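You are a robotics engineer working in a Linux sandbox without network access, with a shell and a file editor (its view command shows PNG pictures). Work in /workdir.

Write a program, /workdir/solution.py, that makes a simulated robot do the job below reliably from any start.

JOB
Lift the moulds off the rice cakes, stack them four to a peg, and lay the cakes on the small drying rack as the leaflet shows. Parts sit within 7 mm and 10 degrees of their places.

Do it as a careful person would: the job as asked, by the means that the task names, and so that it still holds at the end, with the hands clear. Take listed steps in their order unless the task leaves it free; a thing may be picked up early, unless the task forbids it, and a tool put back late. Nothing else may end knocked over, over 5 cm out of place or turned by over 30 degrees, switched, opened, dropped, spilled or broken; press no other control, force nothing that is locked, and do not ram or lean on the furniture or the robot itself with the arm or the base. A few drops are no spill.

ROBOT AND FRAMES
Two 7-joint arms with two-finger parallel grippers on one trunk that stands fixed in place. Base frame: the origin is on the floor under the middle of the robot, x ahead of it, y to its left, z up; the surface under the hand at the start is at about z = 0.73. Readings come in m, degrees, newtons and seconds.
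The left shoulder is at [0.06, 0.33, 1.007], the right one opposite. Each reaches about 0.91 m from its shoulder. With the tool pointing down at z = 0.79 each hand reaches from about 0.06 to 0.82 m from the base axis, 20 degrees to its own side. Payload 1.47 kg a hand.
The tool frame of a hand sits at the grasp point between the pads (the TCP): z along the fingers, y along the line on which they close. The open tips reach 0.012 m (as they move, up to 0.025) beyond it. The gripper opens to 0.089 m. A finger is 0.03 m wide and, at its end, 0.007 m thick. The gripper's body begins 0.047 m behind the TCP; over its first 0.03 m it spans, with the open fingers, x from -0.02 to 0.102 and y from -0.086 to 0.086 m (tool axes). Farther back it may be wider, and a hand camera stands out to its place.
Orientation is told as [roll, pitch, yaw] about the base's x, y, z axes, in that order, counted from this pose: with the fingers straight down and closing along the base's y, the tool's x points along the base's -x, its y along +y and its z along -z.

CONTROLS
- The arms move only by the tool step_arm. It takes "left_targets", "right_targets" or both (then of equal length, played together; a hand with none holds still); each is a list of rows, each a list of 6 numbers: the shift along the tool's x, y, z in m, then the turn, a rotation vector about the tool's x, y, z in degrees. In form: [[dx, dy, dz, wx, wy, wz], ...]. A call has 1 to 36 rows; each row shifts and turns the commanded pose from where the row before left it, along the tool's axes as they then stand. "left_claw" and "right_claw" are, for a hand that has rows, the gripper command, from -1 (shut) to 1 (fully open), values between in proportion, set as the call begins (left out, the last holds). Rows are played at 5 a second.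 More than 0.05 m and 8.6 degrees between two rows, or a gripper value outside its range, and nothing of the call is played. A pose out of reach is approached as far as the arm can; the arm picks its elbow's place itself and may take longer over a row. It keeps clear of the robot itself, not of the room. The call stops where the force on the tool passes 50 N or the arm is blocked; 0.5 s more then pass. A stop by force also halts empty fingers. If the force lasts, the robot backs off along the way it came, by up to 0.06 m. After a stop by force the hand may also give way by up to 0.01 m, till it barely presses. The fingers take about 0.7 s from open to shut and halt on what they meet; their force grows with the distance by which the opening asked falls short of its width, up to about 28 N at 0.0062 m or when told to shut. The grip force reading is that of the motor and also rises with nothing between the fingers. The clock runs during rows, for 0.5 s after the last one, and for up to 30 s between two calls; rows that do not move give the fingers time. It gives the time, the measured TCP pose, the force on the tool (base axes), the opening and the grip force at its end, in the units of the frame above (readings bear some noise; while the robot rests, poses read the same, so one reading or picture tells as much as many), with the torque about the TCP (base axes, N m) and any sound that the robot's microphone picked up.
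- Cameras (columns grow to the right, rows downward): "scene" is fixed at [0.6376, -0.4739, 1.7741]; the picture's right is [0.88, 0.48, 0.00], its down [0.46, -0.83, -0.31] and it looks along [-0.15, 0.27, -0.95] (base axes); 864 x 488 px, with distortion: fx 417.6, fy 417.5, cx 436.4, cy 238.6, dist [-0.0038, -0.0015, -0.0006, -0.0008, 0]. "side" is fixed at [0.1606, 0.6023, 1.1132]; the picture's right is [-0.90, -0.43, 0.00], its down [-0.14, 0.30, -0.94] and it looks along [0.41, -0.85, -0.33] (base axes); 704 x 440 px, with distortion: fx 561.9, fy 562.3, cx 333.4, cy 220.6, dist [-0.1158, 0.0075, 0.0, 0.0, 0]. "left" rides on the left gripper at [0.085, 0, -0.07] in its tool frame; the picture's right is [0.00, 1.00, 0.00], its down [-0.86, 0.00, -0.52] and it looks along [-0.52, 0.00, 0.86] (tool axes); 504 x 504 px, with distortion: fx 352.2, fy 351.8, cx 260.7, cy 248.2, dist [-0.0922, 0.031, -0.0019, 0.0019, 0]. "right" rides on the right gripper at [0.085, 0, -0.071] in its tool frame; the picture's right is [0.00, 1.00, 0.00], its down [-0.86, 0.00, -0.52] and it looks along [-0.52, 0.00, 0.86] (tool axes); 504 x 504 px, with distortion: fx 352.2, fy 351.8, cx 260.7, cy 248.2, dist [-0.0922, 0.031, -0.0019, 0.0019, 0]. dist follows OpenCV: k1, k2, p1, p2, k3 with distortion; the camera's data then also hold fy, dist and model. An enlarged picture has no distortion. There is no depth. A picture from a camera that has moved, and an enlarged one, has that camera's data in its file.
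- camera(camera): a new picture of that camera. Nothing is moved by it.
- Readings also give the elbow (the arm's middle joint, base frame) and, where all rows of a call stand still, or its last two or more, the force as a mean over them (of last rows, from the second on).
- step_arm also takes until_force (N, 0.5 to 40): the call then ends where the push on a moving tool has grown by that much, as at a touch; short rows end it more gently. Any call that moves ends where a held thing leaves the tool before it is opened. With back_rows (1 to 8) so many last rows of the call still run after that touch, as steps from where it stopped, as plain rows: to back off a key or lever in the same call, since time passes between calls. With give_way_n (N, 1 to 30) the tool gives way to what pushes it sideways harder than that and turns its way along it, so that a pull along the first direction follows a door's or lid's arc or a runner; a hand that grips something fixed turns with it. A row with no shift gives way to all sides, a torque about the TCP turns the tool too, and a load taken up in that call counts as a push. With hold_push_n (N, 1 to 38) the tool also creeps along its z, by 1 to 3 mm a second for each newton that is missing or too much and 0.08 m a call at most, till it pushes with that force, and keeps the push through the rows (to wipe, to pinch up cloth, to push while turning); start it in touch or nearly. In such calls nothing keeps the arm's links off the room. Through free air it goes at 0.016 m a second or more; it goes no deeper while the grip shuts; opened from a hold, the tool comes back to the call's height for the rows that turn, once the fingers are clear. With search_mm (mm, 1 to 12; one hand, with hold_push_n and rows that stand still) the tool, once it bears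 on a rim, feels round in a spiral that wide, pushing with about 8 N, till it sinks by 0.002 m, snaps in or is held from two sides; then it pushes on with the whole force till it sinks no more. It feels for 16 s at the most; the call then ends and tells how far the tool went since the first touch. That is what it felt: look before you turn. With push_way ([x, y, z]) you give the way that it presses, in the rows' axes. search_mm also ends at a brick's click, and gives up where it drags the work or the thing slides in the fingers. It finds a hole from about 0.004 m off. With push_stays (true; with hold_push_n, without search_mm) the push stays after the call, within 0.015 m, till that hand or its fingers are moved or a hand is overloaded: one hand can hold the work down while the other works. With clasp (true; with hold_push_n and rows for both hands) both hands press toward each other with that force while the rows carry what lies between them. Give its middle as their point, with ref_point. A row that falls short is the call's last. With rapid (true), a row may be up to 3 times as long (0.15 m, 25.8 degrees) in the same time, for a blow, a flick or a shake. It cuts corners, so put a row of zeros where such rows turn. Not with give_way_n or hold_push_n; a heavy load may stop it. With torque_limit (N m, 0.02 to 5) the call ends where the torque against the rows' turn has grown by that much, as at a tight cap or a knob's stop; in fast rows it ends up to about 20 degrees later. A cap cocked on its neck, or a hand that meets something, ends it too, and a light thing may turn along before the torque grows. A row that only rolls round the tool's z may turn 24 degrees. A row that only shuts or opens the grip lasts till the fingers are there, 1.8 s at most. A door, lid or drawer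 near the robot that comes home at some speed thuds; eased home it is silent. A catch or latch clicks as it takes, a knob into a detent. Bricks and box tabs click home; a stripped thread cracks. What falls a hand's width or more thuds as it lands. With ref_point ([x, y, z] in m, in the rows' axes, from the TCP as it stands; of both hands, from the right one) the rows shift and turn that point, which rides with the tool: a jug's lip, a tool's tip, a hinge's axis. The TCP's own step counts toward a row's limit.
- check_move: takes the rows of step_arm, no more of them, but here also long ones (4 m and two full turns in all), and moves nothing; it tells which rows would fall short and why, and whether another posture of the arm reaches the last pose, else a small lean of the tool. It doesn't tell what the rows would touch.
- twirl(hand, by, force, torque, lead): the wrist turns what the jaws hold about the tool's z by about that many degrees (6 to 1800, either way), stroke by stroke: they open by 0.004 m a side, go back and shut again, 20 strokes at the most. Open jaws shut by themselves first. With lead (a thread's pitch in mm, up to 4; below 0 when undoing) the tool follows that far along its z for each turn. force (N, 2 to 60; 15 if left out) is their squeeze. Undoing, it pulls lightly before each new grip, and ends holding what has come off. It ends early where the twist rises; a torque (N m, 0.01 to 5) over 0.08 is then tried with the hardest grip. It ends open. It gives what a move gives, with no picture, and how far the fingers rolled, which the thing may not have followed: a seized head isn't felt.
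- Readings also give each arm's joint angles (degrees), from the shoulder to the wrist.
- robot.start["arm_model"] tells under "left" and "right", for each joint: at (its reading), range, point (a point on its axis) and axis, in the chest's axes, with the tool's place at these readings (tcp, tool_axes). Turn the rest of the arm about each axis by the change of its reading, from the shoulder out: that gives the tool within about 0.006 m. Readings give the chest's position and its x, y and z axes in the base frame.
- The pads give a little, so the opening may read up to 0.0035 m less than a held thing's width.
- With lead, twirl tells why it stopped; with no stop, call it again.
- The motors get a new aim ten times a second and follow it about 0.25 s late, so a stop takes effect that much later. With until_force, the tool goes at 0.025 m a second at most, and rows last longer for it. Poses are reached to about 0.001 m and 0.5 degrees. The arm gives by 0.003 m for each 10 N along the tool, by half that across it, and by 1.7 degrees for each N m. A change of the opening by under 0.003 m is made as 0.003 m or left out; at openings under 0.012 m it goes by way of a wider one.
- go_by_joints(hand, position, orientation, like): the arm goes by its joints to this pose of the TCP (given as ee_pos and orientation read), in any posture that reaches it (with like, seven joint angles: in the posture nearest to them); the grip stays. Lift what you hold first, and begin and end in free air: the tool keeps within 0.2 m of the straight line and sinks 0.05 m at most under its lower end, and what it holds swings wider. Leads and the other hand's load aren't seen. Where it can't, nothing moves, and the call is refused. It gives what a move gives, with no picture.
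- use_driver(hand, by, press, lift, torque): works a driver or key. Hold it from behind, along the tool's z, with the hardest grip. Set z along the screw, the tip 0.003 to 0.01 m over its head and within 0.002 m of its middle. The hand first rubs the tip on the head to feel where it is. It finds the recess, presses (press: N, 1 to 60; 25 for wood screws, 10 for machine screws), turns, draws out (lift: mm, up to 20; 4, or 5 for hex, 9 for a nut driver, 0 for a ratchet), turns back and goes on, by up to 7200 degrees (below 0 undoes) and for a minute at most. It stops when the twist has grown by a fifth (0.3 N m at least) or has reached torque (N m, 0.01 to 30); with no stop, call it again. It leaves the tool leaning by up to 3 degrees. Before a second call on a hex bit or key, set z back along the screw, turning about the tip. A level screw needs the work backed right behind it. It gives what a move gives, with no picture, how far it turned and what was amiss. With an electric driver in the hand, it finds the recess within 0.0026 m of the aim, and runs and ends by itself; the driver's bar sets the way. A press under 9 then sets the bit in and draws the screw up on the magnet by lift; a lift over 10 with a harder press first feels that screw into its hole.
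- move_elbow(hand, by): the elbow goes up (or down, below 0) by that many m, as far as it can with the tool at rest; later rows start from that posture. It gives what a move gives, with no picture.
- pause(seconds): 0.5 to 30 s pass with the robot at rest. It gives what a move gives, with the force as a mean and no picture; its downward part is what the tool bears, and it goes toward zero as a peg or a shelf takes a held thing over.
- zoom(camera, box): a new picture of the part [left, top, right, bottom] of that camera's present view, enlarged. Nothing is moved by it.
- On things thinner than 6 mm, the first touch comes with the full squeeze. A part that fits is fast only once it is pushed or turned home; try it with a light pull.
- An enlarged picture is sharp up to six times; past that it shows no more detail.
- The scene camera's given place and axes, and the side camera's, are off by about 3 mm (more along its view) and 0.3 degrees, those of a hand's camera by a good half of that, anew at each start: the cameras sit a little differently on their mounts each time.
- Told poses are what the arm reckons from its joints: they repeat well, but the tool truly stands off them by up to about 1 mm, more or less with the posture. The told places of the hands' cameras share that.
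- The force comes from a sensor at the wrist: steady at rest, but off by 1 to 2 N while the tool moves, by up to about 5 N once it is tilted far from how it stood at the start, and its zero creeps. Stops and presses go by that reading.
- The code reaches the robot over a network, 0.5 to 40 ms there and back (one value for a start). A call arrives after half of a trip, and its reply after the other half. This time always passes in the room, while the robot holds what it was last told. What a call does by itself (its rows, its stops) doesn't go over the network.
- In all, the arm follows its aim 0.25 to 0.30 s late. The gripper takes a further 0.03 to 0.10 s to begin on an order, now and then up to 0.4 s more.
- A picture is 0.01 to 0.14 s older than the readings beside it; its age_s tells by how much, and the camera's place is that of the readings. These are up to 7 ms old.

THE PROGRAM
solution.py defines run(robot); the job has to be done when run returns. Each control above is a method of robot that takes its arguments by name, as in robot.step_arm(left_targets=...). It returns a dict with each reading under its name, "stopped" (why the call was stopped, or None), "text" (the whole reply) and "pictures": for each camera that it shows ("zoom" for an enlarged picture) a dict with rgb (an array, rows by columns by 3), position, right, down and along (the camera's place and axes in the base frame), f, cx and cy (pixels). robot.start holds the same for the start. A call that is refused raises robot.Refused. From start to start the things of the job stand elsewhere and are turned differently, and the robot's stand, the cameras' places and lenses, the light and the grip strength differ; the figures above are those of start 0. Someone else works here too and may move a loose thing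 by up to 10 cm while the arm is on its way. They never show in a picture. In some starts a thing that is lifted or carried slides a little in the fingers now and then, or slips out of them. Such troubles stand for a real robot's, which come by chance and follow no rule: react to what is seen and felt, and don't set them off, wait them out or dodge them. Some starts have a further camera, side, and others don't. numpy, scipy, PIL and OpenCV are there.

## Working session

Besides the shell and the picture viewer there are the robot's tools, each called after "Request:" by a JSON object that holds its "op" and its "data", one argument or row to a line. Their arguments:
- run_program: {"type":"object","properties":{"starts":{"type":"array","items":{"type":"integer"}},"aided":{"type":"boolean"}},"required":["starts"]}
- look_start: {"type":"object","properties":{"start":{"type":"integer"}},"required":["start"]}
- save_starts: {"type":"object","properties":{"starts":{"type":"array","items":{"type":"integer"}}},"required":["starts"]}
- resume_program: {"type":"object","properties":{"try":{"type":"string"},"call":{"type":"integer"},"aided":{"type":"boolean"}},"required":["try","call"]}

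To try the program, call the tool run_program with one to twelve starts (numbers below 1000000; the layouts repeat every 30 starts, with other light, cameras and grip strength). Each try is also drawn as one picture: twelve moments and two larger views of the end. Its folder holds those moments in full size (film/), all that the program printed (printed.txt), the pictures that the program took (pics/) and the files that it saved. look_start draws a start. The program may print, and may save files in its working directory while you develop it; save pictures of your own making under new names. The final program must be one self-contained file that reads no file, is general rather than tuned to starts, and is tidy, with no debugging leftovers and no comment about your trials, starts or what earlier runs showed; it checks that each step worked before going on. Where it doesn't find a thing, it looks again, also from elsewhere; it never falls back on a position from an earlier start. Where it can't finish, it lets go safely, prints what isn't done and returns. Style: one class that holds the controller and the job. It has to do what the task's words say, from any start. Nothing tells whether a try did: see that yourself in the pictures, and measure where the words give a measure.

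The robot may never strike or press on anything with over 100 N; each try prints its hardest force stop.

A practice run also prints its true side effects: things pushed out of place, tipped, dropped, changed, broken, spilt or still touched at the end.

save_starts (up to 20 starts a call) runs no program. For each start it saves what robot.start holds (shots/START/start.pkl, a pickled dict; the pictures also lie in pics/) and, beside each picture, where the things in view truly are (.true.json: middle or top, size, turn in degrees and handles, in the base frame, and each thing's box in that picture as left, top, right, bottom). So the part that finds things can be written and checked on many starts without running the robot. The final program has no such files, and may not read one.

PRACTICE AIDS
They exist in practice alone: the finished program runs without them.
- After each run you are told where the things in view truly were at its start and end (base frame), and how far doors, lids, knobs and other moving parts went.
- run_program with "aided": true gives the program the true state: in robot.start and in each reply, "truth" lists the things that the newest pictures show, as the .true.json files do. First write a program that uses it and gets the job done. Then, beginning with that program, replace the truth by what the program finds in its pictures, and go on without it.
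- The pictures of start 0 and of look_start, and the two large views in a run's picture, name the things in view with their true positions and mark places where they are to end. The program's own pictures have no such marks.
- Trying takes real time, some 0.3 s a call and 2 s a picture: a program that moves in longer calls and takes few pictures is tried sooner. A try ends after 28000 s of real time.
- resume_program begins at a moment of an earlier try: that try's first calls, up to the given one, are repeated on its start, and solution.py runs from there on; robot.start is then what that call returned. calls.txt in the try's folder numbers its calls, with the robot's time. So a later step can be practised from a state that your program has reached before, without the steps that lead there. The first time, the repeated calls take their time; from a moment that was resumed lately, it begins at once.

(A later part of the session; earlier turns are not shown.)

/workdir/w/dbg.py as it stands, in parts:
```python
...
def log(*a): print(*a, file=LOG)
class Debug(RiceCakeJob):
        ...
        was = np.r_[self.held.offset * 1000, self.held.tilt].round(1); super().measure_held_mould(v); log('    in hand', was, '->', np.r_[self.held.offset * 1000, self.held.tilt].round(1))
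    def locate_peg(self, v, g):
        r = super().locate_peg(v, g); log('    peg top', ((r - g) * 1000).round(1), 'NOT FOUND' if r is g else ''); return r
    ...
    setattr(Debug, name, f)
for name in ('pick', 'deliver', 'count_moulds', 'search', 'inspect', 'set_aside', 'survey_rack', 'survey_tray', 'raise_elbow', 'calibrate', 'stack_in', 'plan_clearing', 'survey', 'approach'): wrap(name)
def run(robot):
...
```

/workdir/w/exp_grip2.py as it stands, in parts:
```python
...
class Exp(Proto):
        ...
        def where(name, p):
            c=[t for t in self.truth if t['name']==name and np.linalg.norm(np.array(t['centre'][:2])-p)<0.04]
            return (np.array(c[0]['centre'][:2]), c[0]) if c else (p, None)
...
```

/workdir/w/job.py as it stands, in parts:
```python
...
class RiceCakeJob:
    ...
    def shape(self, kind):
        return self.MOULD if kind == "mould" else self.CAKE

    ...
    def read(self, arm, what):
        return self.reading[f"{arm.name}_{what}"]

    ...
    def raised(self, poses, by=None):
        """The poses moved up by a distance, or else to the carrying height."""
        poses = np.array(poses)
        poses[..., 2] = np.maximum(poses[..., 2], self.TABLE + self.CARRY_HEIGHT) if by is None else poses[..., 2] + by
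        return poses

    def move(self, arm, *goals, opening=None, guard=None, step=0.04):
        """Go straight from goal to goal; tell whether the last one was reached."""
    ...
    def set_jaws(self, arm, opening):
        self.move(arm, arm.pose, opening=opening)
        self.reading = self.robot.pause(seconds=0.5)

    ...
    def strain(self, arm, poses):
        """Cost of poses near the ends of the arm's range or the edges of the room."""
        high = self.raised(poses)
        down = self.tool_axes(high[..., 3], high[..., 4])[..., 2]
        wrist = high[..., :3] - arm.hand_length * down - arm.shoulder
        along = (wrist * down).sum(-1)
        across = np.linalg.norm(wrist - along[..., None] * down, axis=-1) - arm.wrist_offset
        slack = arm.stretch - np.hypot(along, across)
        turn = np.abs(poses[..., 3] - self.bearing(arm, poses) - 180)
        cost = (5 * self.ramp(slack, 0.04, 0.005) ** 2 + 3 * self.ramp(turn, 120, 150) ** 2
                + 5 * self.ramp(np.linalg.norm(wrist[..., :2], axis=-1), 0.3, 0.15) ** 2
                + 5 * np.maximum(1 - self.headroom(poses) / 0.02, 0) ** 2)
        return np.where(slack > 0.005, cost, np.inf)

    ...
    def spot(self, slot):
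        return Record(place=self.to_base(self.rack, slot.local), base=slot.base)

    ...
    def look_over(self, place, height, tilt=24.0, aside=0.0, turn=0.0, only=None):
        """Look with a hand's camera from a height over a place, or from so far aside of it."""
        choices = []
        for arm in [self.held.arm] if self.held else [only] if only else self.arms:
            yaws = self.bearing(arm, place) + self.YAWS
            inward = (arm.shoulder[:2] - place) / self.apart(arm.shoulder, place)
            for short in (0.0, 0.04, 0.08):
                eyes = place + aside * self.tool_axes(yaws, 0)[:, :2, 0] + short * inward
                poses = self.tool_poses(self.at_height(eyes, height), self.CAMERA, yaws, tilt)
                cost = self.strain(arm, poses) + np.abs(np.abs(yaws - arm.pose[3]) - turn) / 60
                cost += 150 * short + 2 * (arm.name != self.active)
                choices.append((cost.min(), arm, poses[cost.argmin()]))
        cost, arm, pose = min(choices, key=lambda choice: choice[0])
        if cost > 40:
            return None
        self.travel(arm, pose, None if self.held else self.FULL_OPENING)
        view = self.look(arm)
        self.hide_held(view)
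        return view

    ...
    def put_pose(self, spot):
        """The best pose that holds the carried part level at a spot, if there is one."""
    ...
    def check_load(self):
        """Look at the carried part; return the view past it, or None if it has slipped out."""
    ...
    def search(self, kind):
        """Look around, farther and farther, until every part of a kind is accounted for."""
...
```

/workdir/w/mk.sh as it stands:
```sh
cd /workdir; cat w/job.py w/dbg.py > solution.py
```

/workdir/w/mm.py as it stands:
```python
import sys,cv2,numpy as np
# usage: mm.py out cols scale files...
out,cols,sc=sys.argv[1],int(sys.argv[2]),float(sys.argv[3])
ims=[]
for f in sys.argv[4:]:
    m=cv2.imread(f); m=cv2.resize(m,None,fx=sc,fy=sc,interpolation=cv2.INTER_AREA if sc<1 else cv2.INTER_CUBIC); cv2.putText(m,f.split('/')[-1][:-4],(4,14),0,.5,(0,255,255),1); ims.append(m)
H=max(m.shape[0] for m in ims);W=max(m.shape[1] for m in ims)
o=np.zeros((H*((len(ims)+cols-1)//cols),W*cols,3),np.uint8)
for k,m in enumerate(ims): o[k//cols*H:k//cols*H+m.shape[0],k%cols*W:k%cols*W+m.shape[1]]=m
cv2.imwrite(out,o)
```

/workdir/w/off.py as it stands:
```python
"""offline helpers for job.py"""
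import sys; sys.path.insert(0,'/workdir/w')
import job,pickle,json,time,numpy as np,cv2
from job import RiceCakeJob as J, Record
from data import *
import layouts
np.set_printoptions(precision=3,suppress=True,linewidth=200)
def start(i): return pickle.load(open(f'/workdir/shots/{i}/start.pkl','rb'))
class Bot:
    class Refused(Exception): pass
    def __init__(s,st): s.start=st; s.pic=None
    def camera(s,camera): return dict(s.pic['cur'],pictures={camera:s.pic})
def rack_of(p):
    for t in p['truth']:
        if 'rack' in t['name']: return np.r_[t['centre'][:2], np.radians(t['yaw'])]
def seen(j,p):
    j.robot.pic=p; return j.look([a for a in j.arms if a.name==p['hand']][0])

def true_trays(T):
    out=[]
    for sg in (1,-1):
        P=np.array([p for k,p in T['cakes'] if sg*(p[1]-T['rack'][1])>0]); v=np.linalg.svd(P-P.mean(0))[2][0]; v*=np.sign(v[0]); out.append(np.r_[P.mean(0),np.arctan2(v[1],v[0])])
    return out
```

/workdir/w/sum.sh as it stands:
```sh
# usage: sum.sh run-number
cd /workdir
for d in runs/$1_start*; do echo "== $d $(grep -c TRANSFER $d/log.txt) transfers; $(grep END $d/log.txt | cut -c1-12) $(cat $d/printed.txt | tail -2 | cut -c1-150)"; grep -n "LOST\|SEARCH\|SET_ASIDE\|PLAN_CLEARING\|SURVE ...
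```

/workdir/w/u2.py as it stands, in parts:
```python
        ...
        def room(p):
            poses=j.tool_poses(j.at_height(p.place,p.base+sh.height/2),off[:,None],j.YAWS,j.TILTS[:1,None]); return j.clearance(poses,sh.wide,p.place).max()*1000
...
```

```bash
cd /workdir/w; python3 - <<'E'
s=open('job.py').read()
s=s.replace('''        """Cost of poses near the ends of the arm's range or the edges of the room."""''','''        """Cost of poses near the edges of the room or the ends of the arm's range.

        A wrist close to the shoulder would swing the elbow back into the furniture.
        """''')
s=s.replace("return np.where(slack > 0.005, cost, np.inf)","return np.where((slack > 0.005) & (wrist[..., 0] > 0.18), cost, np.inf)")
s=s.replace("for short in (0.0, 0.04, 0.08):","for short in (0.0, 0.04, 0.08, -0.04, -0.08):").replace("cost += 150 * short + 2","cost += 150 * abs(short) + 2")
open('job.py','w').write(s)
E
sed -n 368,450p ../runs/014_start18/log.txt | cut -c1-330; (python3 u1.py $(seq 0 14) > /tmp/p1.txt & python3 u1.py $(seq 15 29) > /tmp/p2.txt; wait; cat /tmp/p1.txt /tmp/p2.txt)
```

```text
  RESULT seen [array([-0.4, -0.9])] true [(array([-0.9, -0.2]), 0)]
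TRANSFER black [ 0.598 -0.49 ] right cost 16.5 pose [  0.597  -0.491   0.759 238.425   4.   ] slot [0.104 0.035] t=409.2
    mv r t=412.7 [  0.597  -0.491   0.86  238.425   4.   ] ok err[ 0.4  0.  -0.9] F[-1.1, -0.3, -0.1] w0.0639 g0.0 J[-13  24  -6 104   8  52 -82] {'opening': 0.064}  
  look 66 approach right
    mv r t=417.5 [  0.595  -0.496   0.786 238.425   4.   ] ok err[ 0.2 -0.2 -0.8] F[-0.8, -0.6, 0.0] w0.0639 g0.1 J[-12  31  -6 107  11  42 -85] {'guard': 3.0, 'step': 0.012}  
  look 67 approach right
    mv r t=420.5 [  0.595  -0.496   0.76  238.425   4.   ] ok err[ 0.  -0.1 -0.3] F[-0.7, -0.1, -0.2] w0.0639 g0.1 J[-13  34  -6 107  12  39 -85] {'guard': 3.0, 'step': 0.004}  
  approach -> True 
    mv r t=421.9 [  0.595  -0.496   0.76  238.425   4.   ] ok err[ 0.1 -0.3  0.2] F[-0.4, -0.3, 1.1] w0.0444 g2.5 J[-13  34  -6 107  12  39 -85] {'opening': 0.043}  
    jaws w0.0444 g2.5 F[-0.4, -0.4, 1.5]
    mv r t=424.6 [  0.595  -0.496   0.786 238.425   4.   ] ok err[ 0.2 -1.  -0.7] F[-1.2, -0.5, -0.5] w0.0439 g2.2 J[-13  31  -6 107  11  42 -84] {'step': 0.008}  
    mv r t=426.2 [  0.595  -0.496   0.86  238.425   4.   ] ok err[-0.7 -0.6 -0.3] F[-1.0, -0.1, -0.3] w0.0439 g1.7 J[-12  23  -7 105   9  51 -83] {}  
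  look 68 check_load right
  pick -> True 
    mv r t=429.2 [  0.587  -0.323   0.86  188.252   4.   ] SHORT err[-0.2 -0.5 -0.4] F[-0.6, -0.6, -0.4] w0.0428 g0.0 J[ 10  16 -10 117   4  43 -11] {'opening': None} stopped in row 9 (right hand): the held thing left the tool; the commanded pose is now the measured one [('heard', 'thud')]
  look 69 check_load right
LOST black
  deliver -> False 
  RESULT seen [] true []
SEARCH ('black',)
    mv r t=430.8 [  0.538  -0.331   0.941 188.185  24.   ] ok err[-0.4 -0.1  0.4] F[-0.2, -0.6, -0.4] w0.0888 g0.0 J[  9 -10 -10 141   5  25 -13] {'opening': 0.089}  
  look 70 look_over right
    parts + black[ 0.587 -0.323] 
  search -> None 
TRANSFER pink [ 0.611 -0.576] right cost 0.2 pose [  0.611  -0.576   0.758 193.417   0.   ] slot [ 0.035 -0.035] t=430.8
    mv r t=434.6 [  0.611  -0.576   0.86  193.417   0.   ] ok err[-0.2 -0.3 -0.1] F[-0.6, -0.3, 0.2] w0.0637 g0.0 J[ -8  33 -20  91  13  58 -45] {'opening': 0.064}  
  look 71 approach right
    mv r t=439.2 [  0.613  -0.58    0.784 193.417   0.   ] ok err[-0.2 -0.5 -0.2] F[-0.8, -0.5, -0.1] w0.0637 g0.0 J[-10  40 -18  93  15  49 -47] {'guard': 3.0, 'step': 0.012}  
  look 72 approach right
    mv r t=442.1 [  0.612  -0.579   0.758 193.417   0.   ] ok err[-0.2 -0.1 -0.3] F[-0.9, -0.4, -0.1] w0.0637 g0.1 J[-10  43 -17  93  16  46 -47] {'guard': 3.0, 'step': 0.004}  
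  approach -> True 
    mv r t=443.7 [  0.612  -0.579   0.758 193.417   0.   ] ok err[-0.1 -0.5  0.2] F[-1.1, -0.4, 0.9] w0.0439 g2.8 J[-10  43 -17  93  16  46 -47] {'opening': 0.043}  
    jaws w0.0439 g2.4 F[-1.1, -0.4, 1.7]
    mv r t=446.4 [  0.612  -0.579   0.784 193.417   0.   ] ok err[ 0.1 -0.3 -0.6] F[-0.4, -0.4, -0.5] w0.0439 g2.4 J[-10  40 -18  93  15  49 -47] {'step': 0.008}  
    mv r t=448.0 [  0.612  -0.579   0.86  193.417   0.   ] ok err[-0.2 -0.2 -0.2] F[-0.7, -0.4, -0.3] w0.0439 g2.5 J[ -8  34 -21  90  13  58 -46] {}  
  look 73 check_load right
  pick -> True 
    mv r t=450.8 [  0.514  -0.26    0.86  196.303   0.   ] ok err[ 0.1  0.3 -0.4] F[-0.8, -0.5, -0.2] w0.0439 g2.3 J[ 20   7 -11 128   2  46  -9] {'opening': None}  
  look 74 check_load right
    weave fit 0.70 shift [0. 0.] 0.0
    mv r t=455.3 [  0.514  -0.26    0.795 196.303   0.   ] ok err[-0.5 -0.1 -0.2] F[-0.4, -0.5, -0.1] w0.0439 g2.2 J[ 19  14 -10 131   4  35 -11] {'guard': 3.0, 'step': 0.012}  
  look 75 check_load right
    weave fit 0.64 shift [0. 0.] 0.0
    mv r t=458.4 [  0.514  -0.26    0.769 196.303   0.   ] SHORT err[-0.1 -0.2  0.2] F[-0.5, -0.2, -0.1] w0.0439 g2.4 J[ 18  18  -9 131   6  31 -12] {'guard': 3.0, 'step': 0.004} stopped in row 11 (right hand): the force on the tool changed by as much as was asked; the commanded pose now lies on the row's line, as far along as t
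    mv r t=459.6 [  0.514  -0.26    0.769 196.3     0.2  ] ok err[ 0.   0.  -0.1] F[-0.6, -0.3, -0.3] w0.0559 g0.1 J[ 18  18  -9 131   6  31 -12] {'opening': 0.056}  
    jaws w0.0559 g0.1 F[-0.6, -0.3, -0.4]
    mv r t=462.4 [  0.514  -0.26    0.795 196.3     0.2  ] ok err[ 0.1 -0.2 -0.4] F[-0.5, -0.7, -0.5] w0.0559 g0.1 J[ 19  14 -10 131   4  35 -11] {'step': 0.008}  
    mv r t=463.7 [  0.514  -0.26    0.86  196.3     0.2  ] ok err[ 0.2 -0.3 -0.4] F[-0.5, -0.5, -0.4] w0.0559 g0.0 J[ 19   6 -10 128   2  45  -9] {}  
  deliver -> True 
  look 76 transfer right
    weave fit 0.71 shift [0. 0.] 0.0
    parts + pink[ 0.514 -0.259] 
  RESULT seen [array([-0.4,  0.7])] true []
TRANSFER pink [ 0.426 -0.532] right cost 0.8 pose [  0.426  -0.532   0.758 233.657   0.   ] slot [ 0.104 -0.035] t=463.7
    mv r t=467.4 [  0.426  -0.532   0.86  233.657   0.   ] ok err[ 0.3 -0.1 -0.1] F[-0.3, -0.3, 0.1] w0.0639 g0.0 J[ -1  -1 -28 137   0  44 -82] {'opening': 0.064}  
  look 77 approach right
    mv r t=472.1 [  0.427  -0.531   0.784 233.657   0.   ] ok err[ 0.1 -0.1 -1.1] F[-0.5, -0.4, -0.3] w0.0639 g0.1 J[ -2  11 -26 140  10  31 -90] {'guard': 3.0, 'step': 0.012}  
  look 78 approach right
    parts + pink[ 0.453 -0.546] - pink[ 0.427 -0.531]
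  approach -> False 
  pick -> False 
SURVEY (array([ 0.427, -0.531]),)
    mv r t=473.8 [  0.427  -0.531   0.86  233.657   0.   ] ok err[-0.  -0.  -0.4] F[-0.5, -0.6, -0.3] w0.0639 g0.1 J[ -1  -1 -28 137   0  44 -82] {}  
    mv r t=475.8 [  0.479  -0.582   0.941 213.945  24.   ] ok err[ 0.3 -0.  -1.3] F[-1.0, -0.8, -0.6] w0.0888 g0.1 J[ -7   2 -33 124  31  53 -92] {'opening': 0.089}  
  look 79 look_over right
    outline [ 0.52  -0.555  0.209] fit 0.77
    outline [ 0.52  -0.556  0.209] fit 0.79
  survey_tray -> True 
  survey -> None 
  PICK err planned [-0.8  0.2] final [-0.1  0.5]
  RESULT seen [] true []
TRANSFER pink [ 0.454 -0.546] right cost 0.3 pose [  0.454  -0.546   0.758 241.226   0.   ] slot [ 0.104 -0.035] t=475.8
    mv r t=480.0 [  0.454  -0.546   0.86  241.226   0.   ] ok err[ 0.7  0.7 -0.9] F[-0.6, -0.7, -0.1] w0.0639 g0.0 J[ -1   6 -28 130   4  45 -93] {'opening': 0.064}  
  look 80 approach right
    mv r t=484.7 [  0.453  -0.546   0.785 241.226   0.   ] ok err[ 0.4  0.4 -0.8] F[-0.8, -0.5, -0.2] w0.0639 g0.1 J[   0   16  -28  133   14   33 -100] {'guard': 3.0, 'step': 0.012}  
  look 81 approach right
    mv r t=487.6 [  0.453  -0.547   0.759 241.226   0.   ] ok err[0.1 0.1 0.1] F[-0.8, -0.5, -0.2] w0.0639 g0.0 J[  -2   20  -26  133   18   30 -103] {'guard': 3.0, 'step': 0.004}  
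  approach -> True 
    mv r t=489.0 [  0.453  -0.547   0.759 241.226   0.   ] ok err[0.1 0.  0.6] F[-0.7, -0.5, 0.9] w0.0444 g2.3 J[  -2   20  -26  133   18   30 -103] {'opening': 0.043}  
    jaws w0.0444 g3.1 F[-0.6, -0.5, 1.0]
    mv r t=491.8 [  0.453  -0.547   0.785 241.226   0.   ] ok err[-0.3 -0.2  0.1] F[-0.7, -0.4, -0.5] w0.0444 g1.8 J[   0   16  -28  133   14   33 -100] {'step': 0.008}  
    mv r t=493.3 [  0.453  -0.547   0.86  241.226   0.   ] ok err[-0.3  0.  -0.2] F[-0.9, -0.5, -0.5] w0.0444 g2.6 J[  2   5 -31 131   4  45 -93] {}  
  look 82 check_load right true-in-hand pink  [-0.2  0.5 17.8] tilt 0
0 True 20 m Lm Lm-4 m4 m8 Lm4 m m4 b b Lb b p p p Lp8 w4 w4 w4 w8(20) head 0.011 7s
1 True 20 m8 m4 m m4 m m m m4 b b b b p p p Lp Lw w w w head 0.002 7s
2 True 20 m4 m8 m4 m4 m m m m b b b b p p p Lp Lw w w w head 0.020 7s
3 True 20 m8 m8 m-4 m4 m m m m b b b b p p p Lp Lw w w w head 0.010 7s
4 True 20 m m-4 m Lm8 Lm m4 Lm m4 b b b b p p p p w w Lw w4 head 0.018 7s
5 True 20 m8 Lm-4 Lm4 m4 m m m Lm Lb b b Lb Lp Lp p p w w w Lw head 0.015 7s
6 True 20 m m m m8 m m4 m4 m4 b b b b p p Lp p w w w w head 0.018 7s
7 True 20 m8 Lm16 m m m-4 Lm16 m12 Lm16 b b Lb Lb4 Lp Lp p p Lw Lw w w head 0.013 7s
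8 True 20 m8 Lm-4 Lm4 m4 m m m m b b b b p p p Lp Lw w w w head 0.018 8s
9 True 20 m m m8 m8 m m4 m m8 b b b b p p p p4 w w w w head 0.004 7s
10 True 20 m m m m-4 m4 m4 m m4 b b b b p p p p w w w w head 0.017 7s
11 True 20 m4 m8 m-4 m4 m m m m b b b b p p p Lp w w w Lw head 0.008 6s
12 True 20 m8 m8 m4 m4 m m4 m m-4 b b b b p p p p4 w w w w head 0.014 6s
13 True 20 m4 m8 m4 m4 m m m m-4 b b b b p p p p w Lw Lw w head 0.007 7s
14 True 20 m8 m8 m4 m8 m m4 m m b b b b p p p Lp Lw w w w head 0.009 7s
15 True 20 m8 m12 m8 m4 m m4 m m b b b b p p p Lp Lw w w w head 0.017 7s
16 True 20 m8 m4 m-4 m8 m m m m b b b b p p p Lp Lw w w w head 0.018 7s
17 True 20 m8 Lm8 m4 m4 m m4 m m b Lb Lb b p p p Lp Lw Lw w w head 0.015 7s
18 True 20 m8 m8 m m4 m m m m-4 b b b b p p p Lp Lw w w w head 0.015 7s
19 True 20 Lm-4 m4 m8 m4 m m m m b b b b p p p p w w Lw w head 0.018 8s
20 True 20 m m4 m4 m-4 m m-4 m8 Lm-4 Lb b b b p p p Lp Lw w Lw w4 head 0.019 7s
21 True 20 m4 Lm8 m m4 m m m m4 b b b Lb Lp Lp p p w w w w head 0.012 8s
22 True 20 m8 Lm-8 Lm Lm8 m4 m4 m m b Lb Lb b p p p Lp Lw Lw w w head 0.011 7s
23 True 20 m8 m8 m m4 m m8 m m b Lb Lb b p p p p w w w Lw head 0.014 8s
24 True 20 m8 m8 m m-4 m m m m-4 b b b b p p p Lp Lw w w w head 0.016 7s
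25 True 20 m Lm-4 Lm m m4 m-8 Lm Lm-4 Lb b b b p p p Lp w w w w4 head 0.017 8s
26 True 20 m4 m8 m4 m4 m m4 m m b b b b p p p p w w w w head 0.017 7s
27 True 20 m8 m8 m4 m8 m m m m-4 b b b b p p p p w w w w head 0.012 7s
28 True 20 m8 m8 m m8 m m-4 m m b b b b p p p Lp w w w w head 0.011 8s
29 True 20 m8 Lm-8 m8 m4 m m4 m m b b b Lb Lp Lp p p w w w w head 0.018 7s
```

```bash
cd /workdir/w; cat > u22.py <<'E'
import sys,re,glob,numpy as np
np.set_printoptions(precision=1,suppress=True,linewidth=200)
for d in sorted(glob.glob(f'/workdir/runs/{sys.argv[1]}_start*')):
    G={'l':[],'r':[]}; W=[]; dz=[]; cake=False; Z=[]; z0=[]
    for l in open(d+'/log.txt'):
        if l.startswith('TRANSFER'):
            if len(Z)>1: dz.append(Z[-1]-Z[0]); z0.append(Z[0])
            cake='mould' not in l; hand='l' if ' left ' in l else 'r'; Z=[]
        m=re.search(r' w(0\.04\d*) g([\d.]+)',l)
        if cake and m: G[hand].append(float(m[2])); W.append(float(m[1]))
        m=re.search(r'true-in-hand (black|pink |white) \[(.*?)\]',l)
        if cake and m: Z.append(np.array(m[2].split(),float))
    dz=np.array(dz)
    print(d[-7:],*[f'{h}: {np.percentile(g,[0,10,50,90,100])}' for h,g in G.items() if g],'w',np.percentile(W,[0,50,100])*1000,'creep max',np.abs(dz).max(0),'z0 max',np.max(z0,0)[2])
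E
python3 u22.py '01[34]'; grep -B3 -A8 "look 68" ../runs/014_start18/log.txt | grep true-in; python3 mm.py /tmp/a.png 3 1 ../runs/014_start18/06[789]_*.jpg ../runs/014_start18/070_*.jpg $(ls ../runs/014_start18/*.jpg | tail -2)
```

```text
start10 r: [1.4 1.8 2.3 2.7 3.1] w [44.  44.4 44.4] creep max [0.8 0.9 3.1] z0 max 22.6
start11 l: [2.3 2.3 2.5 2.5 2.6] r: [1.  2.2 2.5 2.9 3.5] w [42.8 44.  46. ] creep max [0.8 1.5 1.5] z0 max 17.7
start12 r: [1.7 2.  2.4 2.9 3.4] w [43.5 44.  44.4] creep max [1.7 1.3 0.6] z0 max 17.4
start13 r: [1.8 2.1 2.6 3.  3.7] w [43.6 43.9 43.9] creep max [0.6 0.6 0.5] z0 max 17.3
start14 r: [1.3 1.9 2.5 3.3 4.7] w [42.4 44.  44.4] creep max [1.2 0.6 1. ] z0 max 17.2
start15 l: [2.1 2.2 2.5 2.9 3.1] r: [1.8 2.2 2.6 3.  3.2] w [43.7 44.  44.5] creep max [2.4 1.  0.7] z0 max 17.4
start16 l: [2.2 2.3 2.6 2.7 3. ] r: [1.8 2.2 2.6 3.  3.2] w [43.6 44.  44.4] creep max [1.4 1.  0.8] z0 max 17.1
_start9 r: [1.3 2.1 2.5 2.9 3.1] w [42.9 44.  46. ] creep max [0.9 0.8 0.8] z0 max 18.0
start17 l: [1.7 2.1 2.4 2.6 2.9] r: [1.8 2.2 2.6 3.1 3.9] w [43.7 44.1 44.5] creep max [1.5 0.8 1. ] z0 max 17.9
start18 l: [1.9 2.1 2.6 2.9 3.2] r: [0.  2.  2.4 2.8 3.2] w [42.8 43.9 44.4] creep max [0.9 0.8 0.8] z0 max 17.8
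start19 r: [1.7 2.2 2.6 3.  3.4] w [43.6 44.  44. ] creep max [0.8 0.6 0.8] z0 max 18.1
start20 l: [1.9 2.3 2.5 2.9 3.1] r: [2.  2.2 2.5 3.  3.4] w [43.5 44.1 44.4] creep max [1.2 1.3 1. ] z0 max 17.7
start21 l: [1.7 2.1 2.5 3.  3.1] r: [2.  2.2 2.6 3.1 3.3] w [43.7 43.9 44.4] creep max [1.  1.4 0.6] z0 max 18.1
start22 l: [1.7 1.9 2.4 2.6 2.7] r: [1.4 1.9 2.2 2.6 2.8] w [43.9 44.3 44.6] creep max [0.9 0.8 1.2] z0 max 17.0
start23 l: [1.6 1.7 2.2 2.4 2.5] r: [1.6 2.  2.5 3.  3.3] w [43.7 44.1 44.5] creep max [1.9 1.3 0.9] z0 max 18.3
start24 l: [1.7 2.  2.2 2.4 2.5] r: [1.6 2.  2.7 3.1 3.3] w [43.6 44.  44. ] creep max [1.1 1.5 1.4] z0 max 18.5
```

View /tmp/a.png

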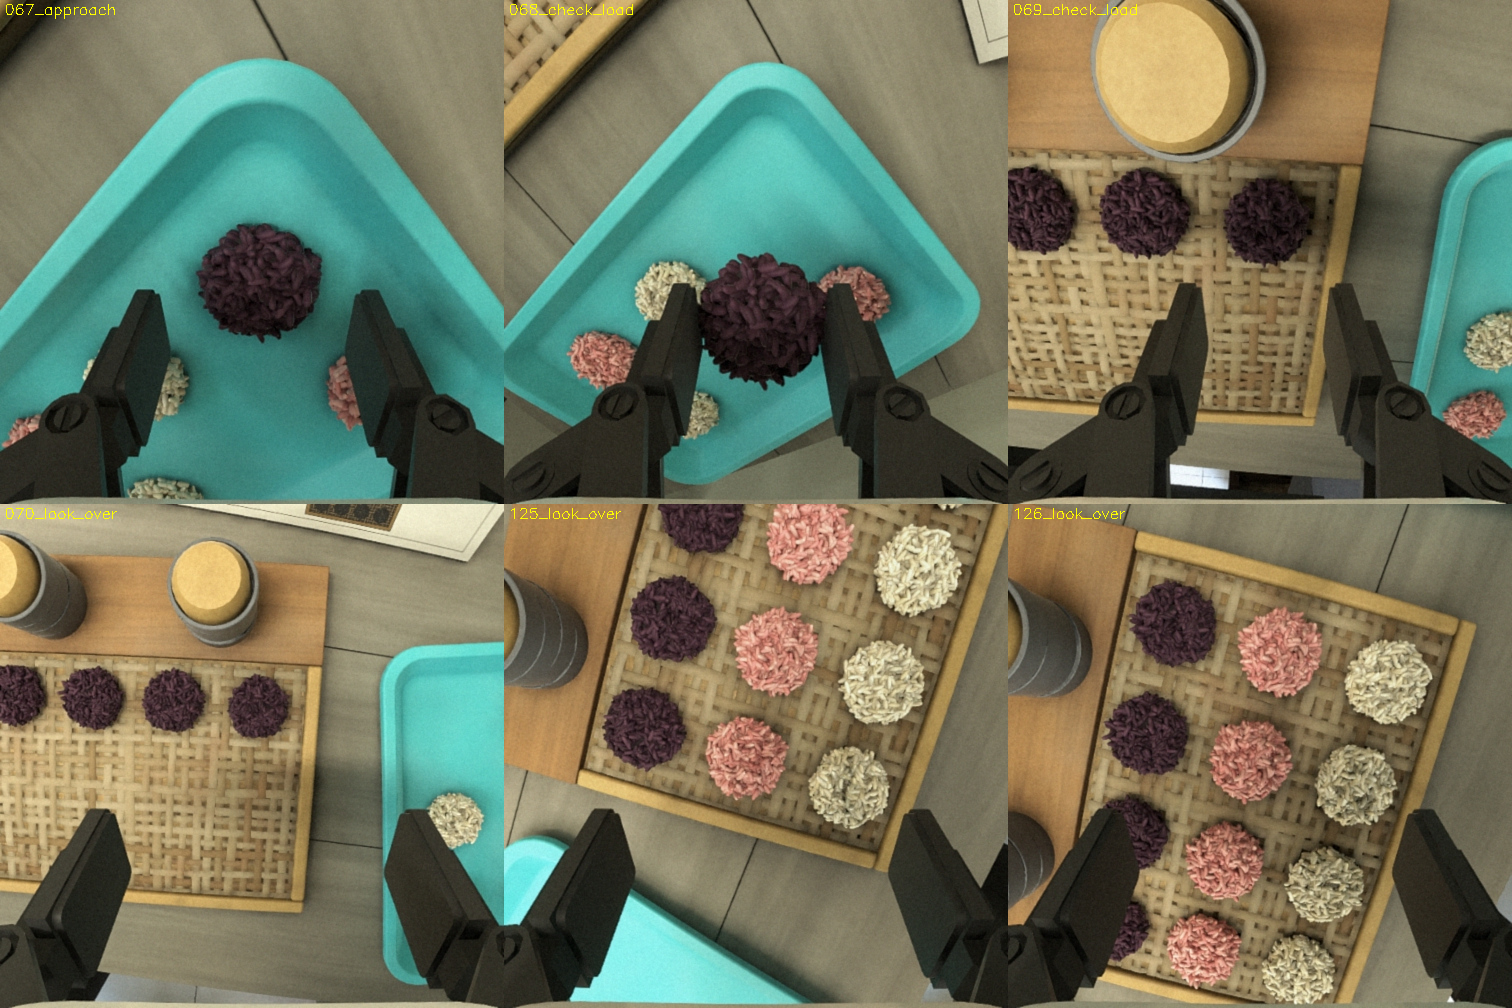

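```bash
cd /workdir; awk '/^TRANSFER/{t=$0} /true-in-hand (black|pink|white)/{print substr(t,1,30), $0}' runs/013_start10/log.txt | cut -c1-130 | head -40; grep -n "heard" runs/01[34]_start*/log.txt | sed -e 's/mv \(.\) t=\([0-9.]*\).*heard/ \1 \2 heard/' | cut -c1-120
```

```text
TRANSFER black [0.422 0.083] r   look 50 check_load right true-in-hand black [-1.2  0.3 17.6] tilt 0
TRANSFER black [0.422 0.083] r   look 51 check_load right true-in-hand black [-1.3  0.7 16.8] tilt 0
TRANSFER black [0.422 0.083] r   look 52 check_load right true-in-hand black [-1.2  0.8 17. ] tilt 0
TRANSFER black [ 0.434 -0.661]   look 62 check_load right true-in-hand black [-1.5  0.1 16.1] tilt 0
TRANSFER black [ 0.434 -0.661]   look 63 check_load right true-in-hand black [-0.3  0.7 19. ] tilt 0
TRANSFER black [ 0.434 -0.661]   look 64 check_load right true-in-hand black [-1.   0.7 18.4] tilt 0
TRANSFER black [ 0.507 -0.003]   look 68 check_load right true-in-hand black [-0.5  1.2 17.8] tilt 0
TRANSFER black [ 0.507 -0.003]   look 69 check_load right true-in-hand black [-1.4  0.9 17.3] tilt 0
TRANSFER black [ 0.507 -0.003]   look 70 check_load right true-in-hand black [-1.3  0.6 17.8] tilt 0
TRANSFER pink [0.336 0.001] ri   look 74 check_load right true-in-hand pink  [ 0.   1.  15.9] tilt 0
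TRANSFER pink [0.336 0.001] ri   look 75 check_load right true-in-hand pink  [-0.8  0.9 16.3] tilt 0
TRANSFER pink [0.336 0.001] ri   look 76 check_load right true-in-hand pink  [-0.7  0.1 16.2] tilt 0
TRANSFER pink [ 0.36  -0.566]    look 80 check_load right true-in-hand pink  [-0.5  0.9 17.3] tilt 0
TRANSFER pink [ 0.36  -0.566]    look 81 check_load right true-in-hand pink  [-0.4  0.6 20.6] tilt 1
TRANSFER pink [ 0.36  -0.566]    look 82 check_load right true-in-hand pink  [-0.3  0.4 20.4] tilt 1
TRANSFER pink [0.505 0.083] ri   look 86 check_load right true-in-hand pink  [-0.5  0.4 22.6] tilt 2
TRANSFER pink [0.505 0.083] ri   look 87 check_load right true-in-hand pink  [-0.7  1.4 23. ] tilt 2
TRANSFER pink [0.505 0.083] ri   look 88 check_load right true-in-hand pink  [-1.   0.5 22.8] tilt 2
TRANSFER white [0.335 0.085] r   look 98 check_load right true-in-hand white [-1.9  0.9 15.4] tilt 1
TRANSFER white [0.335 0.085] r   look 99 check_load right true-in-hand white [-2.5  0.5 15.4] tilt 1
TRANSFER white [0.335 0.085] r   look 100 check_load right true-in-hand white [-2.4  0.7 15.9] tilt 1
TRANSFER white [0.417 0.001] r   look 104 check_load right true-in-hand white [-0.9  1.  17.1] tilt 0
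TRANSFER white [0.417 0.001] r   look 105 check_load right true-in-hand white [-1.5  0.3 16.7] tilt 0
TRANSFER white [0.417 0.001] r   look 106 check_load right true-in-hand white [-1.4  0.6 17.1] tilt 0
TRANSFER white [ 0.35 -0.65] r   look 110 check_load right true-in-hand white [-0.4  0.2 16.4] tilt 0
TRANSFER white [ 0.35 -0.65] r   look 111 check_load right true-in-hand white [-0.3  0.8 15.6] tilt 0
TRANSFER white [ 0.35 -0.65] r   look 112 check_load right true-in-hand white [-0.7  0.5 16. ] tilt 0
TRANSFER white [ 0.445 -0.57 ]   look 116 check_load right true-in-hand white [-1.7 -0.1 16.9] tilt 0
TRANSFER white [ 0.445 -0.57 ]   look 117 check_load right true-in-hand white [-0.9  0.5 16.9] tilt 0
TRANSFER white [ 0.445 -0.57 ]   look 118 check_load right true-in-hand white [-1.2  0.3 16.6] tilt 0
runs/014_start18/log.txt:382:     r 429.2 heard', 'thud')]
```

```bash
cd /workdir/w; python3 - <<'E'
s=open('dbg.py').read()
s=s.replace('''    def locate_peg(self, v, g):''','''    drops = 0
    def deliver(self, slot):
        if not hasattr(self, 'rng'): self.rng = np.random.default_rng(int(self.robot.start['pictures']['scene']['rgb'].sum()))
        pose = self.put_pose(self.spot(slot)); arm = self.held.arm
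        if pose is not None and self.drops < MAX_DROPS and self.rng.random() < DROP:
            self.drops += 1; share = self.rng.uniform(0.1, 0.95)
            self.move(arm, arm.pose + share * (self.raised(pose) - arm.pose)); log('DROP', self.held.kind, arm.pose, 'share %.2f' % share)
            self.set_jaws(arm, self.held.shape.loose); self.set_jaws(arm, self.held.shape.tight)
            self.check_load()
            if not self.held: return False
        r = super().deliver(slot); log('  deliver ->', r); return r
    def locate_peg(self, v, g):''')
s=s.replace("for name in ('pick', 'deliver', ","for name in ('pick', ")
s+="DROP, MAX_DROPS = 0.25, 5\n"
open('dbg.py','w').write(s)
E
sed -i 's/"LOST\\|SEARCH/"DROP\\|LOST\\|SEARCH/' sum.sh; awk 'length>120' job.py; cd ..; sh w/mk.sh
```

```text
(no output)
```

Request:
{"op": "run_program", "data": {
  "starts": [22,25,26,27,28,29],
  "aided": true
}}

```text
start 22: the program ran to its end; ended at 1339 s after 758 calls; force stops 0; side effects: none; picture: runs/015_start22/film.png
truly, at the start (base frame, m): small drying rack middle [0.444, -0.115, 0.776], turned -86.0 degrees; white rice cake middle [0.334, 0.265, 0.742], turned -82.0 degrees; pink rice cake middle [0.346, 0.179, 0.742], turned -15.0 degrees; black rice cake middle [0.42, 0.276, 0.742], turned 52.0 degrees; deep ring mould middle [0.42, 0.276, 0.74], turned -82.0 degrees; white rice cake middle [0.431, 0.191, 0.742], turned 119.0 degrees; deep ring mould middle [0.431, 0.191, 0.74], turned -82.0 degrees; pink rice cake middle [0.505, 0.288, 0.742], turned -174.0 degrees; deep ring mould middle [0.505, 0.288, 0.74], turned -82.0 degrees; black rice cake middle [0.517, 0.203, 0.742], turned -107.0 degrees; deep ring mould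 middle [0.517, 0.203, 0.74], turned -82.0 degrees; pink rice cake middle [0.32, -0.429, 0.742], turned -53.0 degrees; white rice cake middle [0.313, -0.515, 0.742], turned 14.0 degrees; white rice cake middle [0.406, -0.436, 0.742], turned 81.0 degrees; deep ring mould middle [0.406, -0.436, 0.74], turned -95.0 degrees; black rice cake middle [0.399, -0.522, 0.742], turned 148.0 degrees
truly, at the end (base frame, m): small drying rack middle [0.444, -0.115, 0.776], turned -86.0 degrees; white rice cake middle [0.348, -0.226, 0.753], turned -79.0 degrees; pink rice cake middle [0.408, -0.083, 0.753], turned 0.0 degrees; black rice cake middle [0.478, -0.078, 0.753], turned 32.0 degrees; deep ring mould middle [0.549, -0.039, 0.756], turned -81.0 degrees; white rice cake middle [0.344, -0.159, 0.753], turned 133.0 degrees; deep ring mould middle [0.559, -0.178, 0.786], turned -83.0 degrees; pink rice cake middle [0.412, -0.151, 0.753], turned -177.0 degrees; deep ring mould middle [0.551, -0.037, 0.786], turned -80.0 degrees; black rice cake middle [0.473, -0.012, 0.753], turned -108.0 degrees; deep ring mould middle [0.549, -0.038, 0.801], turned -76.0 degrees; pink rice cake middle [0.417, -0.222, 0.753], turned -53.0 degrees; white rice cake middle [0.336, -0.018, 0.753], turned 23.0 degrees; white rice cake middle [0.339, -0.087, 0.753], turned 171.0 degrees; deep ring mould middle [0.559, -0.178, 0.771], turned -99.0 degrees; black rice cake middle [0.488, -0.22, 0.753], turned 98.0 degrees
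All moulds are stacked and all cakes laid out.

start 25: the program ran to its end; ended at 1023 s after 606 calls; force stops 0; side effects: none; picture: runs/015_start25/film.png
truly, at the start (base frame, m): small drying rack middle [0.407, -0.234, 0.776], turned 82.0 degrees; white rice cake middle [0.378, 0.149, 0.742], turned -79.0 degrees; pink rice cake middle [0.394, 0.064, 0.742], turned -12.0 degrees; black rice cake middle [0.462, 0.165, 0.742], turned 55.0 degrees; deep ring mould middle [0.462, 0.165, 0.74], turned -79.0 degrees; white rice cake middle [0.479, 0.081, 0.742], turned 122.0 degrees; deep ring mould middle [0.479, 0.081, 0.74], turned -79.0 degrees; pink rice cake middle [0.546, 0.182, 0.742], turned -171.0 degrees; deep ring mould middle [0.546, 0.182, 0.74], turned -79.0 degrees; black rice cake middle [0.563, 0.098, 0.742], turned -104.0 degrees; deep ring mould middle [0.563, 0.098, 0.74], turned -79.0 degrees; pink rice cake middle [0.31, -0.536, 0.742], turned -45.0 degrees; white rice cake middle [0.315, -0.621, 0.742], turned 22.0 degrees; white rice cake middle [0.396, -0.531, 0.742], turned 89.0 degrees; deep ring mould middle [0.396, -0.531, 0.74], turned -87.0 degrees; black rice cake middle [0.401, -0.617, 0.742], turned 156.0 degrees
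truly, at the end (base frame, m): small drying rack middle [0.408, -0.232, 0.776], turned 82.0 degrees; white rice cake middle [0.378, 0.149, 0.742], turned -79.0 degrees; pink rice cake middle [0.394, 0.064, 0.742], turned -12.0 degrees; black rice cake middle [0.39, -0.124, 0.753], turned -135.0 degrees; deep ring mould middle [0.426, 0.089, 0.749], turned -76.0 degrees; white rice cake middle [0.479, 0.081, 0.742], turned 122.0 degrees; deep ring mould middle [0.29, -0.286, 0.756], turned -82.0 degrees; pink rice cake middle [0.459, -0.132, 0.753], turned -173.0 degrees; deep ring mould middle [0.289, -0.286, 0.771], turned -79.0 degrees; black rice cake middle [0.369, -0.263, 0.753], turned -93.0 degrees; deep ring mould middle [0.29, -0.286, 0.786], turned 159.0 degrees; pink rice cake middle [0.438, -0.272, 0.753], turned -42.0 degrees; white rice cake middle [0.506, -0.283, 0.753], turned 122.0 degrees; white rice cake middle [0.517, -0.215, 0.753], turned 149.0 degrees; deep ring mould middle [0.31, -0.148, 0.756], turned -89.0 degrees; black rice cake middle [0.358, -0.331, 0.753], turned 143.0 degrees
Not in place: 1 mould, 1 pink, 2 white

start 26: the program ran to its end; ended at 1250 s after 714 calls; force stops 0; side effects: none; picture: runs/015_start26/film.png
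truly, at the start (base frame, m): small drying rack middle [0.464, -0.234, 0.776], turned -94.0 degrees; white rice cake middle [0.365, 0.159, 0.742], turned -87.0 degrees; pink rice cake middle [0.369, 0.073, 0.742], turned -20.0 degrees; black rice cake middle [0.451, 0.163, 0.742], turned 47.0 degrees; deep ring mould middle [0.451, 0.163, 0.74], turned -87.0 degrees; white rice cake middle [0.455, 0.077, 0.742], turned 114.0 degrees; deep ring mould middle [0.455, 0.077, 0.74], turned -87.0 degrees; pink rice cake middle [0.537, 0.167, 0.742], turned -179.0 degrees; deep ring mould middle [0.537, 0.167, 0.74], turned -87.0 degrees; black rice cake middle [0.541, 0.081, 0.742], turned -112.0 degrees; deep ring mould middle [0.541, 0.081, 0.74], turned -87.0 degrees; pink rice cake middle [0.339, -0.53, 0.742], turned -44.0 degrees; white rice cake middle [0.344, -0.615, 0.742], turned 23.0 degrees; white rice cake middle [0.424, -0.524, 0.742], turned 90.0 degrees; deep ring mould middle [0.424, -0.524, 0.74], turned -86.0 degrees; black rice cake middle [0.43, -0.61, 0.742], turned 157.0 degrees
truly, at the end (base frame, m): small drying rack middle [0.465, -0.234, 0.776], turned -94.0 degrees; white rice cake middle [0.36, -0.264, 0.753], turned -72.0 degrees; pink rice cake middle [0.432, -0.197, 0.753], turned -23.0 degrees; black rice cake middle [0.494, -0.338, 0.753], turned 77.0 degrees; deep ring mould middle [0.568, -0.311, 0.786], turned -77.0 degrees; white rice cake middle [0.361, -0.332, 0.753], turned -11.0 degrees; deep ring mould middle [0.534, -0.065, 0.749], turned 152.0 degrees; pink rice cake middle [0.429, -0.266, 0.753], turned -179.0 degrees; deep ring mould middle [0.569, -0.312, 0.771], turned -94.0 degrees; black rice cake middle [0.502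, -0.202, 0.753], turned 178.0 degrees; deep ring mould middle [0.58, -0.173, 0.756], turned -82.0 degrees; pink rice cake middle [0.438, -0.126, 0.753], turned -40.0 degrees; white rice cake middle [0.364, -0.194, 0.753], turned 32.0 degrees; white rice cake middle [0.37, -0.124, 0.753], turned 129.0 degrees; deep ring mould middle [0.579, -0.172, 0.786], turned -86.0 degrees; black rice cake middle [0.506, -0.134, 0.753], turned 150.0 degrees
Not in place: 2 mould, 1 white

start 27: the program ran to its end; ended at 1638 s after 895 calls; force stops 0; side effects: none; picture: runs/015_start27/film.png
truly, at the start (base frame, m): small drying rack middle [0.433, -0.263, 0.776], turned -95.0 degrees; white rice cake middle [0.356, 0.097, 0.742], turned -87.0 degrees; pink rice cake middle [0.361, 0.011, 0.742], turned -20.0 degrees; black rice cake middle [0.442, 0.101, 0.742], turned 47.0 degrees; deep ring mould middle [0.442, 0.101, 0.74], turned -87.0 degrees; white rice cake middle [0.447, 0.016, 0.742], turned 114.0 degrees; deep ring mould middle [0.447, 0.016, 0.74], turned -87.0 degrees; pink rice cake middle [0.528, 0.106, 0.742], turned -179.0 degrees; deep ring mould middle [0.528, 0.106, 0.74], turned -87.0 degrees; black rice cake middle [0.533, 0.02, 0.742], turned -112.0 degrees; deep ring mould middle [0.533, 0.02, 0.74], turned -87.0 degrees; pink rice cake middle [0.382, -0.596, 0.742], turned -49.0 degrees; white rice cake middle [0.381, -0.682, 0.742], turned 18.0 degrees; white rice cake middle [0.468, -0.597, 0.742], turned 85.0 degrees; deep ring mould middle [0.468, -0.597, 0.74], turned -91.0 degrees; black rice cake middle [0.467, -0.683, 0.742], turned 152.0 degrees
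truly, at the end (base frame, m): small drying rack middle [0.433, -0.263, 0.776], turned -95.0 degrees; white rice cake middle [0.339, -0.152, 0.753], turned -49.0 degrees; pink rice cake middle [0.395, -0.297, 0.753], turned -18.0 degrees; black rice cake middle [0.462, -0.301, 0.753], turned 76.0 degrees; deep ring mould middle [0.537, -0.343, 0.786], turned -83.0 degrees; white rice cake middle [0.328, -0.291, 0.753], turned 132.0 degrees; deep ring mould middle [0.538, -0.342, 0.771], turned -85.0 degrees; pink rice cake middle [0.455, -0.096, 0.748], turned -174.0 degrees; deep ring mould middle [0.537, -0.343, 0.756], turned -87.0 degrees; black rice cake middle [0.458, -0.371, 0.753], turned -117.0 degrees; deep ring mould middle [0.548, -0.202, 0.786], turned -86.0 degrees; pink rice cake middle [0.389, -0.366, 0.753], turned -61.0 degrees; white rice cake middle [0.331, -0.221, 0.753], turned 27.0 degrees; white rice cake middle [0.471, -0.486, 0.739], turned 66.0 degrees; deep ring mould middle [0.536, -0.344, 0.801], turned -89.0 degrees; black rice cake middle [0.465, -0.435, 0.749], turned -98.0 degrees
Not in place: 1 black, 1 pink, 1 white

start 28: the program ran to its end; ended at 1166 s after 659 calls; force stops 0; side effects: none; picture: runs/015_start28/film.png
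truly, at the start (base frame, m): small drying rack middle [0.481, -0.167, 0.776], turned -91.0 degrees; white rice cake middle [0.4, 0.237, 0.742], turned -108.0 degrees; pink rice cake middle [0.373, 0.155, 0.742], turned -41.0 degrees; black rice cake middle [0.481, 0.21, 0.742], turned 26.0 degrees; deep ring mould middle [0.481, 0.21, 0.74], turned -108.0 degrees; white rice cake middle [0.454, 0.128, 0.742], turned 93.0 degrees; deep ring mould middle [0.454, 0.128, 0.74], turned -108.0 degrees; pink rice cake middle [0.563, 0.183, 0.742], turned 160.0 degrees; deep ring mould middle [0.563, 0.183, 0.74], turned -108.0 degrees; black rice cake middle [0.536, 0.101, 0.742], turned -133.0 degrees; deep ring mould middle [0.536, 0.101, 0.74], turned -108.0 degrees; pink rice cake middle [0.41, -0.499, 0.742], turned -44.0 degrees; white rice cake middle [0.415, -0.585, 0.742], turned 23.0 degrees; white rice cake middle [0.496, -0.494, 0.742], turned 90.0 degrees; deep ring mould middle [0.496, -0.494, 0.74], turned -86.0 degrees; black rice cake middle [0.501, -0.58, 0.742], turned 157.0 degrees
truly, at the end (base frame, m): small drying rack middle [0.481, -0.167, 0.776], turned -91.0 degrees; white rice cake middle [0.378, -0.27, 0.753], turned -141.0 degrees; pink rice cake middle [0.449, -0.132, 0.753], turned -41.0 degrees; black rice cake middle [0.518, -0.133, 0.753], turned 27.0 degrees; deep ring mould middle [0.594, -0.099, 0.771], turned -77.0 degrees; white rice cake middle [0.378, -0.131, 0.753], turned 86.0 degrees; deep ring mould middle [0.59, -0.239, 0.801], turned -110.0 degrees; pink rice cake middle [0.45, -0.061, 0.753], turned 161.0 degrees; deep ring mould middle [0.591, -0.238, 0.786], turned -154.0 degrees; black rice cake middle [0.52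, -0.064, 0.753], turned -70.0 degrees; deep ring mould middle [0.592, -0.099, 0.756], turned -76.0 degrees; pink rice cake middle [0.447, -0.2, 0.753], turned -45.0 degrees; white rice cake middle [0.382, -0.061, 0.753], turned 23.0 degrees; white rice cake middle [0.381, -0.201, 0.753], turned 161.0 degrees; deep ring mould middle [0.593, -0.1, 0.786], turned -89.0 degrees; black rice cake middle [0.518, -0.204, 0.753], turned -171.0 degrees
Not in place: 1 mould

start 29: the program ran to its end; ended at 1329 s after 743 calls; force stops 0; side effects: none; picture: runs/015_start29/film.png
truly, at the start (base frame, m): small drying rack middle [0.459, -0.222, 0.776], turned -83.0 degrees; white rice cake middle [0.434, 0.142, 0.742], turned -78.0 degrees; pink rice cake middle [0.452, 0.058, 0.742], turned -11.0 degrees; black rice cake middle [0.519, 0.159, 0.742], turned 56.0 degrees; deep ring mould middle [0.519, 0.159, 0.74], turned -78.0 degrees; white rice cake middle [0.536, 0.075, 0.742], turned 123.0 degrees; deep ring mould middle [0.536, 0.075, 0.74], turned -78.0 degrees; pink rice cake middle [0.603, 0.177, 0.742], turned -170.0 degrees; deep ring mould middle [0.603, 0.177, 0.74], turned -78.0 degrees; black rice cake middle [0.62, 0.092, 0.742], turned -103.0 degrees; deep ring mould middle [0.62, 0.092, 0.74], turned -78.0 degrees; pink rice cake middle [0.43, -0.515, 0.742], turned -51.0 degrees; white rice cake middle [0.425, -0.601, 0.742], turned 16.0 degrees; white rice cake middle [0.516, -0.52, 0.742], turned 83.0 degrees; deep ring mould middle [0.516, -0.52, 0.74], turned -93.0 degrees; black rice cake middle [0.511, -0.606, 0.742], turned 150.0 degrees
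truly, at the end (base frame, m): small drying rack middle [0.459, -0.222, 0.776], turned -83.0 degrees; white rice cake middle [0.345, -0.13, 0.753], turned -132.0 degrees; pink rice cake middle [0.413, -0.123, 0.753], turned -30.0 degrees; black rice cake middle [0.498, -0.253, 0.753], turned 80.0 degrees; deep ring mould middle [0.576, -0.277, 0.786], turned -68.0 degrees; white rice cake middle [0.36, -0.269, 0.753], turned 141.0 degrees; deep ring mould middle [0.576, -0.278, 0.771], turned -76.0 degrees; pink rice cake middle [0.422, -0.191, 0.753], turned -172.0 degrees; deep ring mould middle [0.596, -0.004, 0.759], turned -79.0 degrees; black rice cake middle [0.482, -0.115, 0.753], turned -68.0 degrees; deep ring mould middle [0.583, -0.047, 0.749], turned 45.0 degrees; pink rice cake middle [0.438, -0.33, 0.753], turned -56.0 degrees; white rice cake middle [0.369, -0.338, 0.753], turned -42.0 degrees; white rice cake middle [0.354, -0.2, 0.753], turned 114.0 degrees; deep ring mould middle [0.56, -0.14, 0.771], turned -93.0 degrees; black rice cake middle [0.505, -0.322, 0.753], turned 152.0 degrees
Not in place: 3 mould
```

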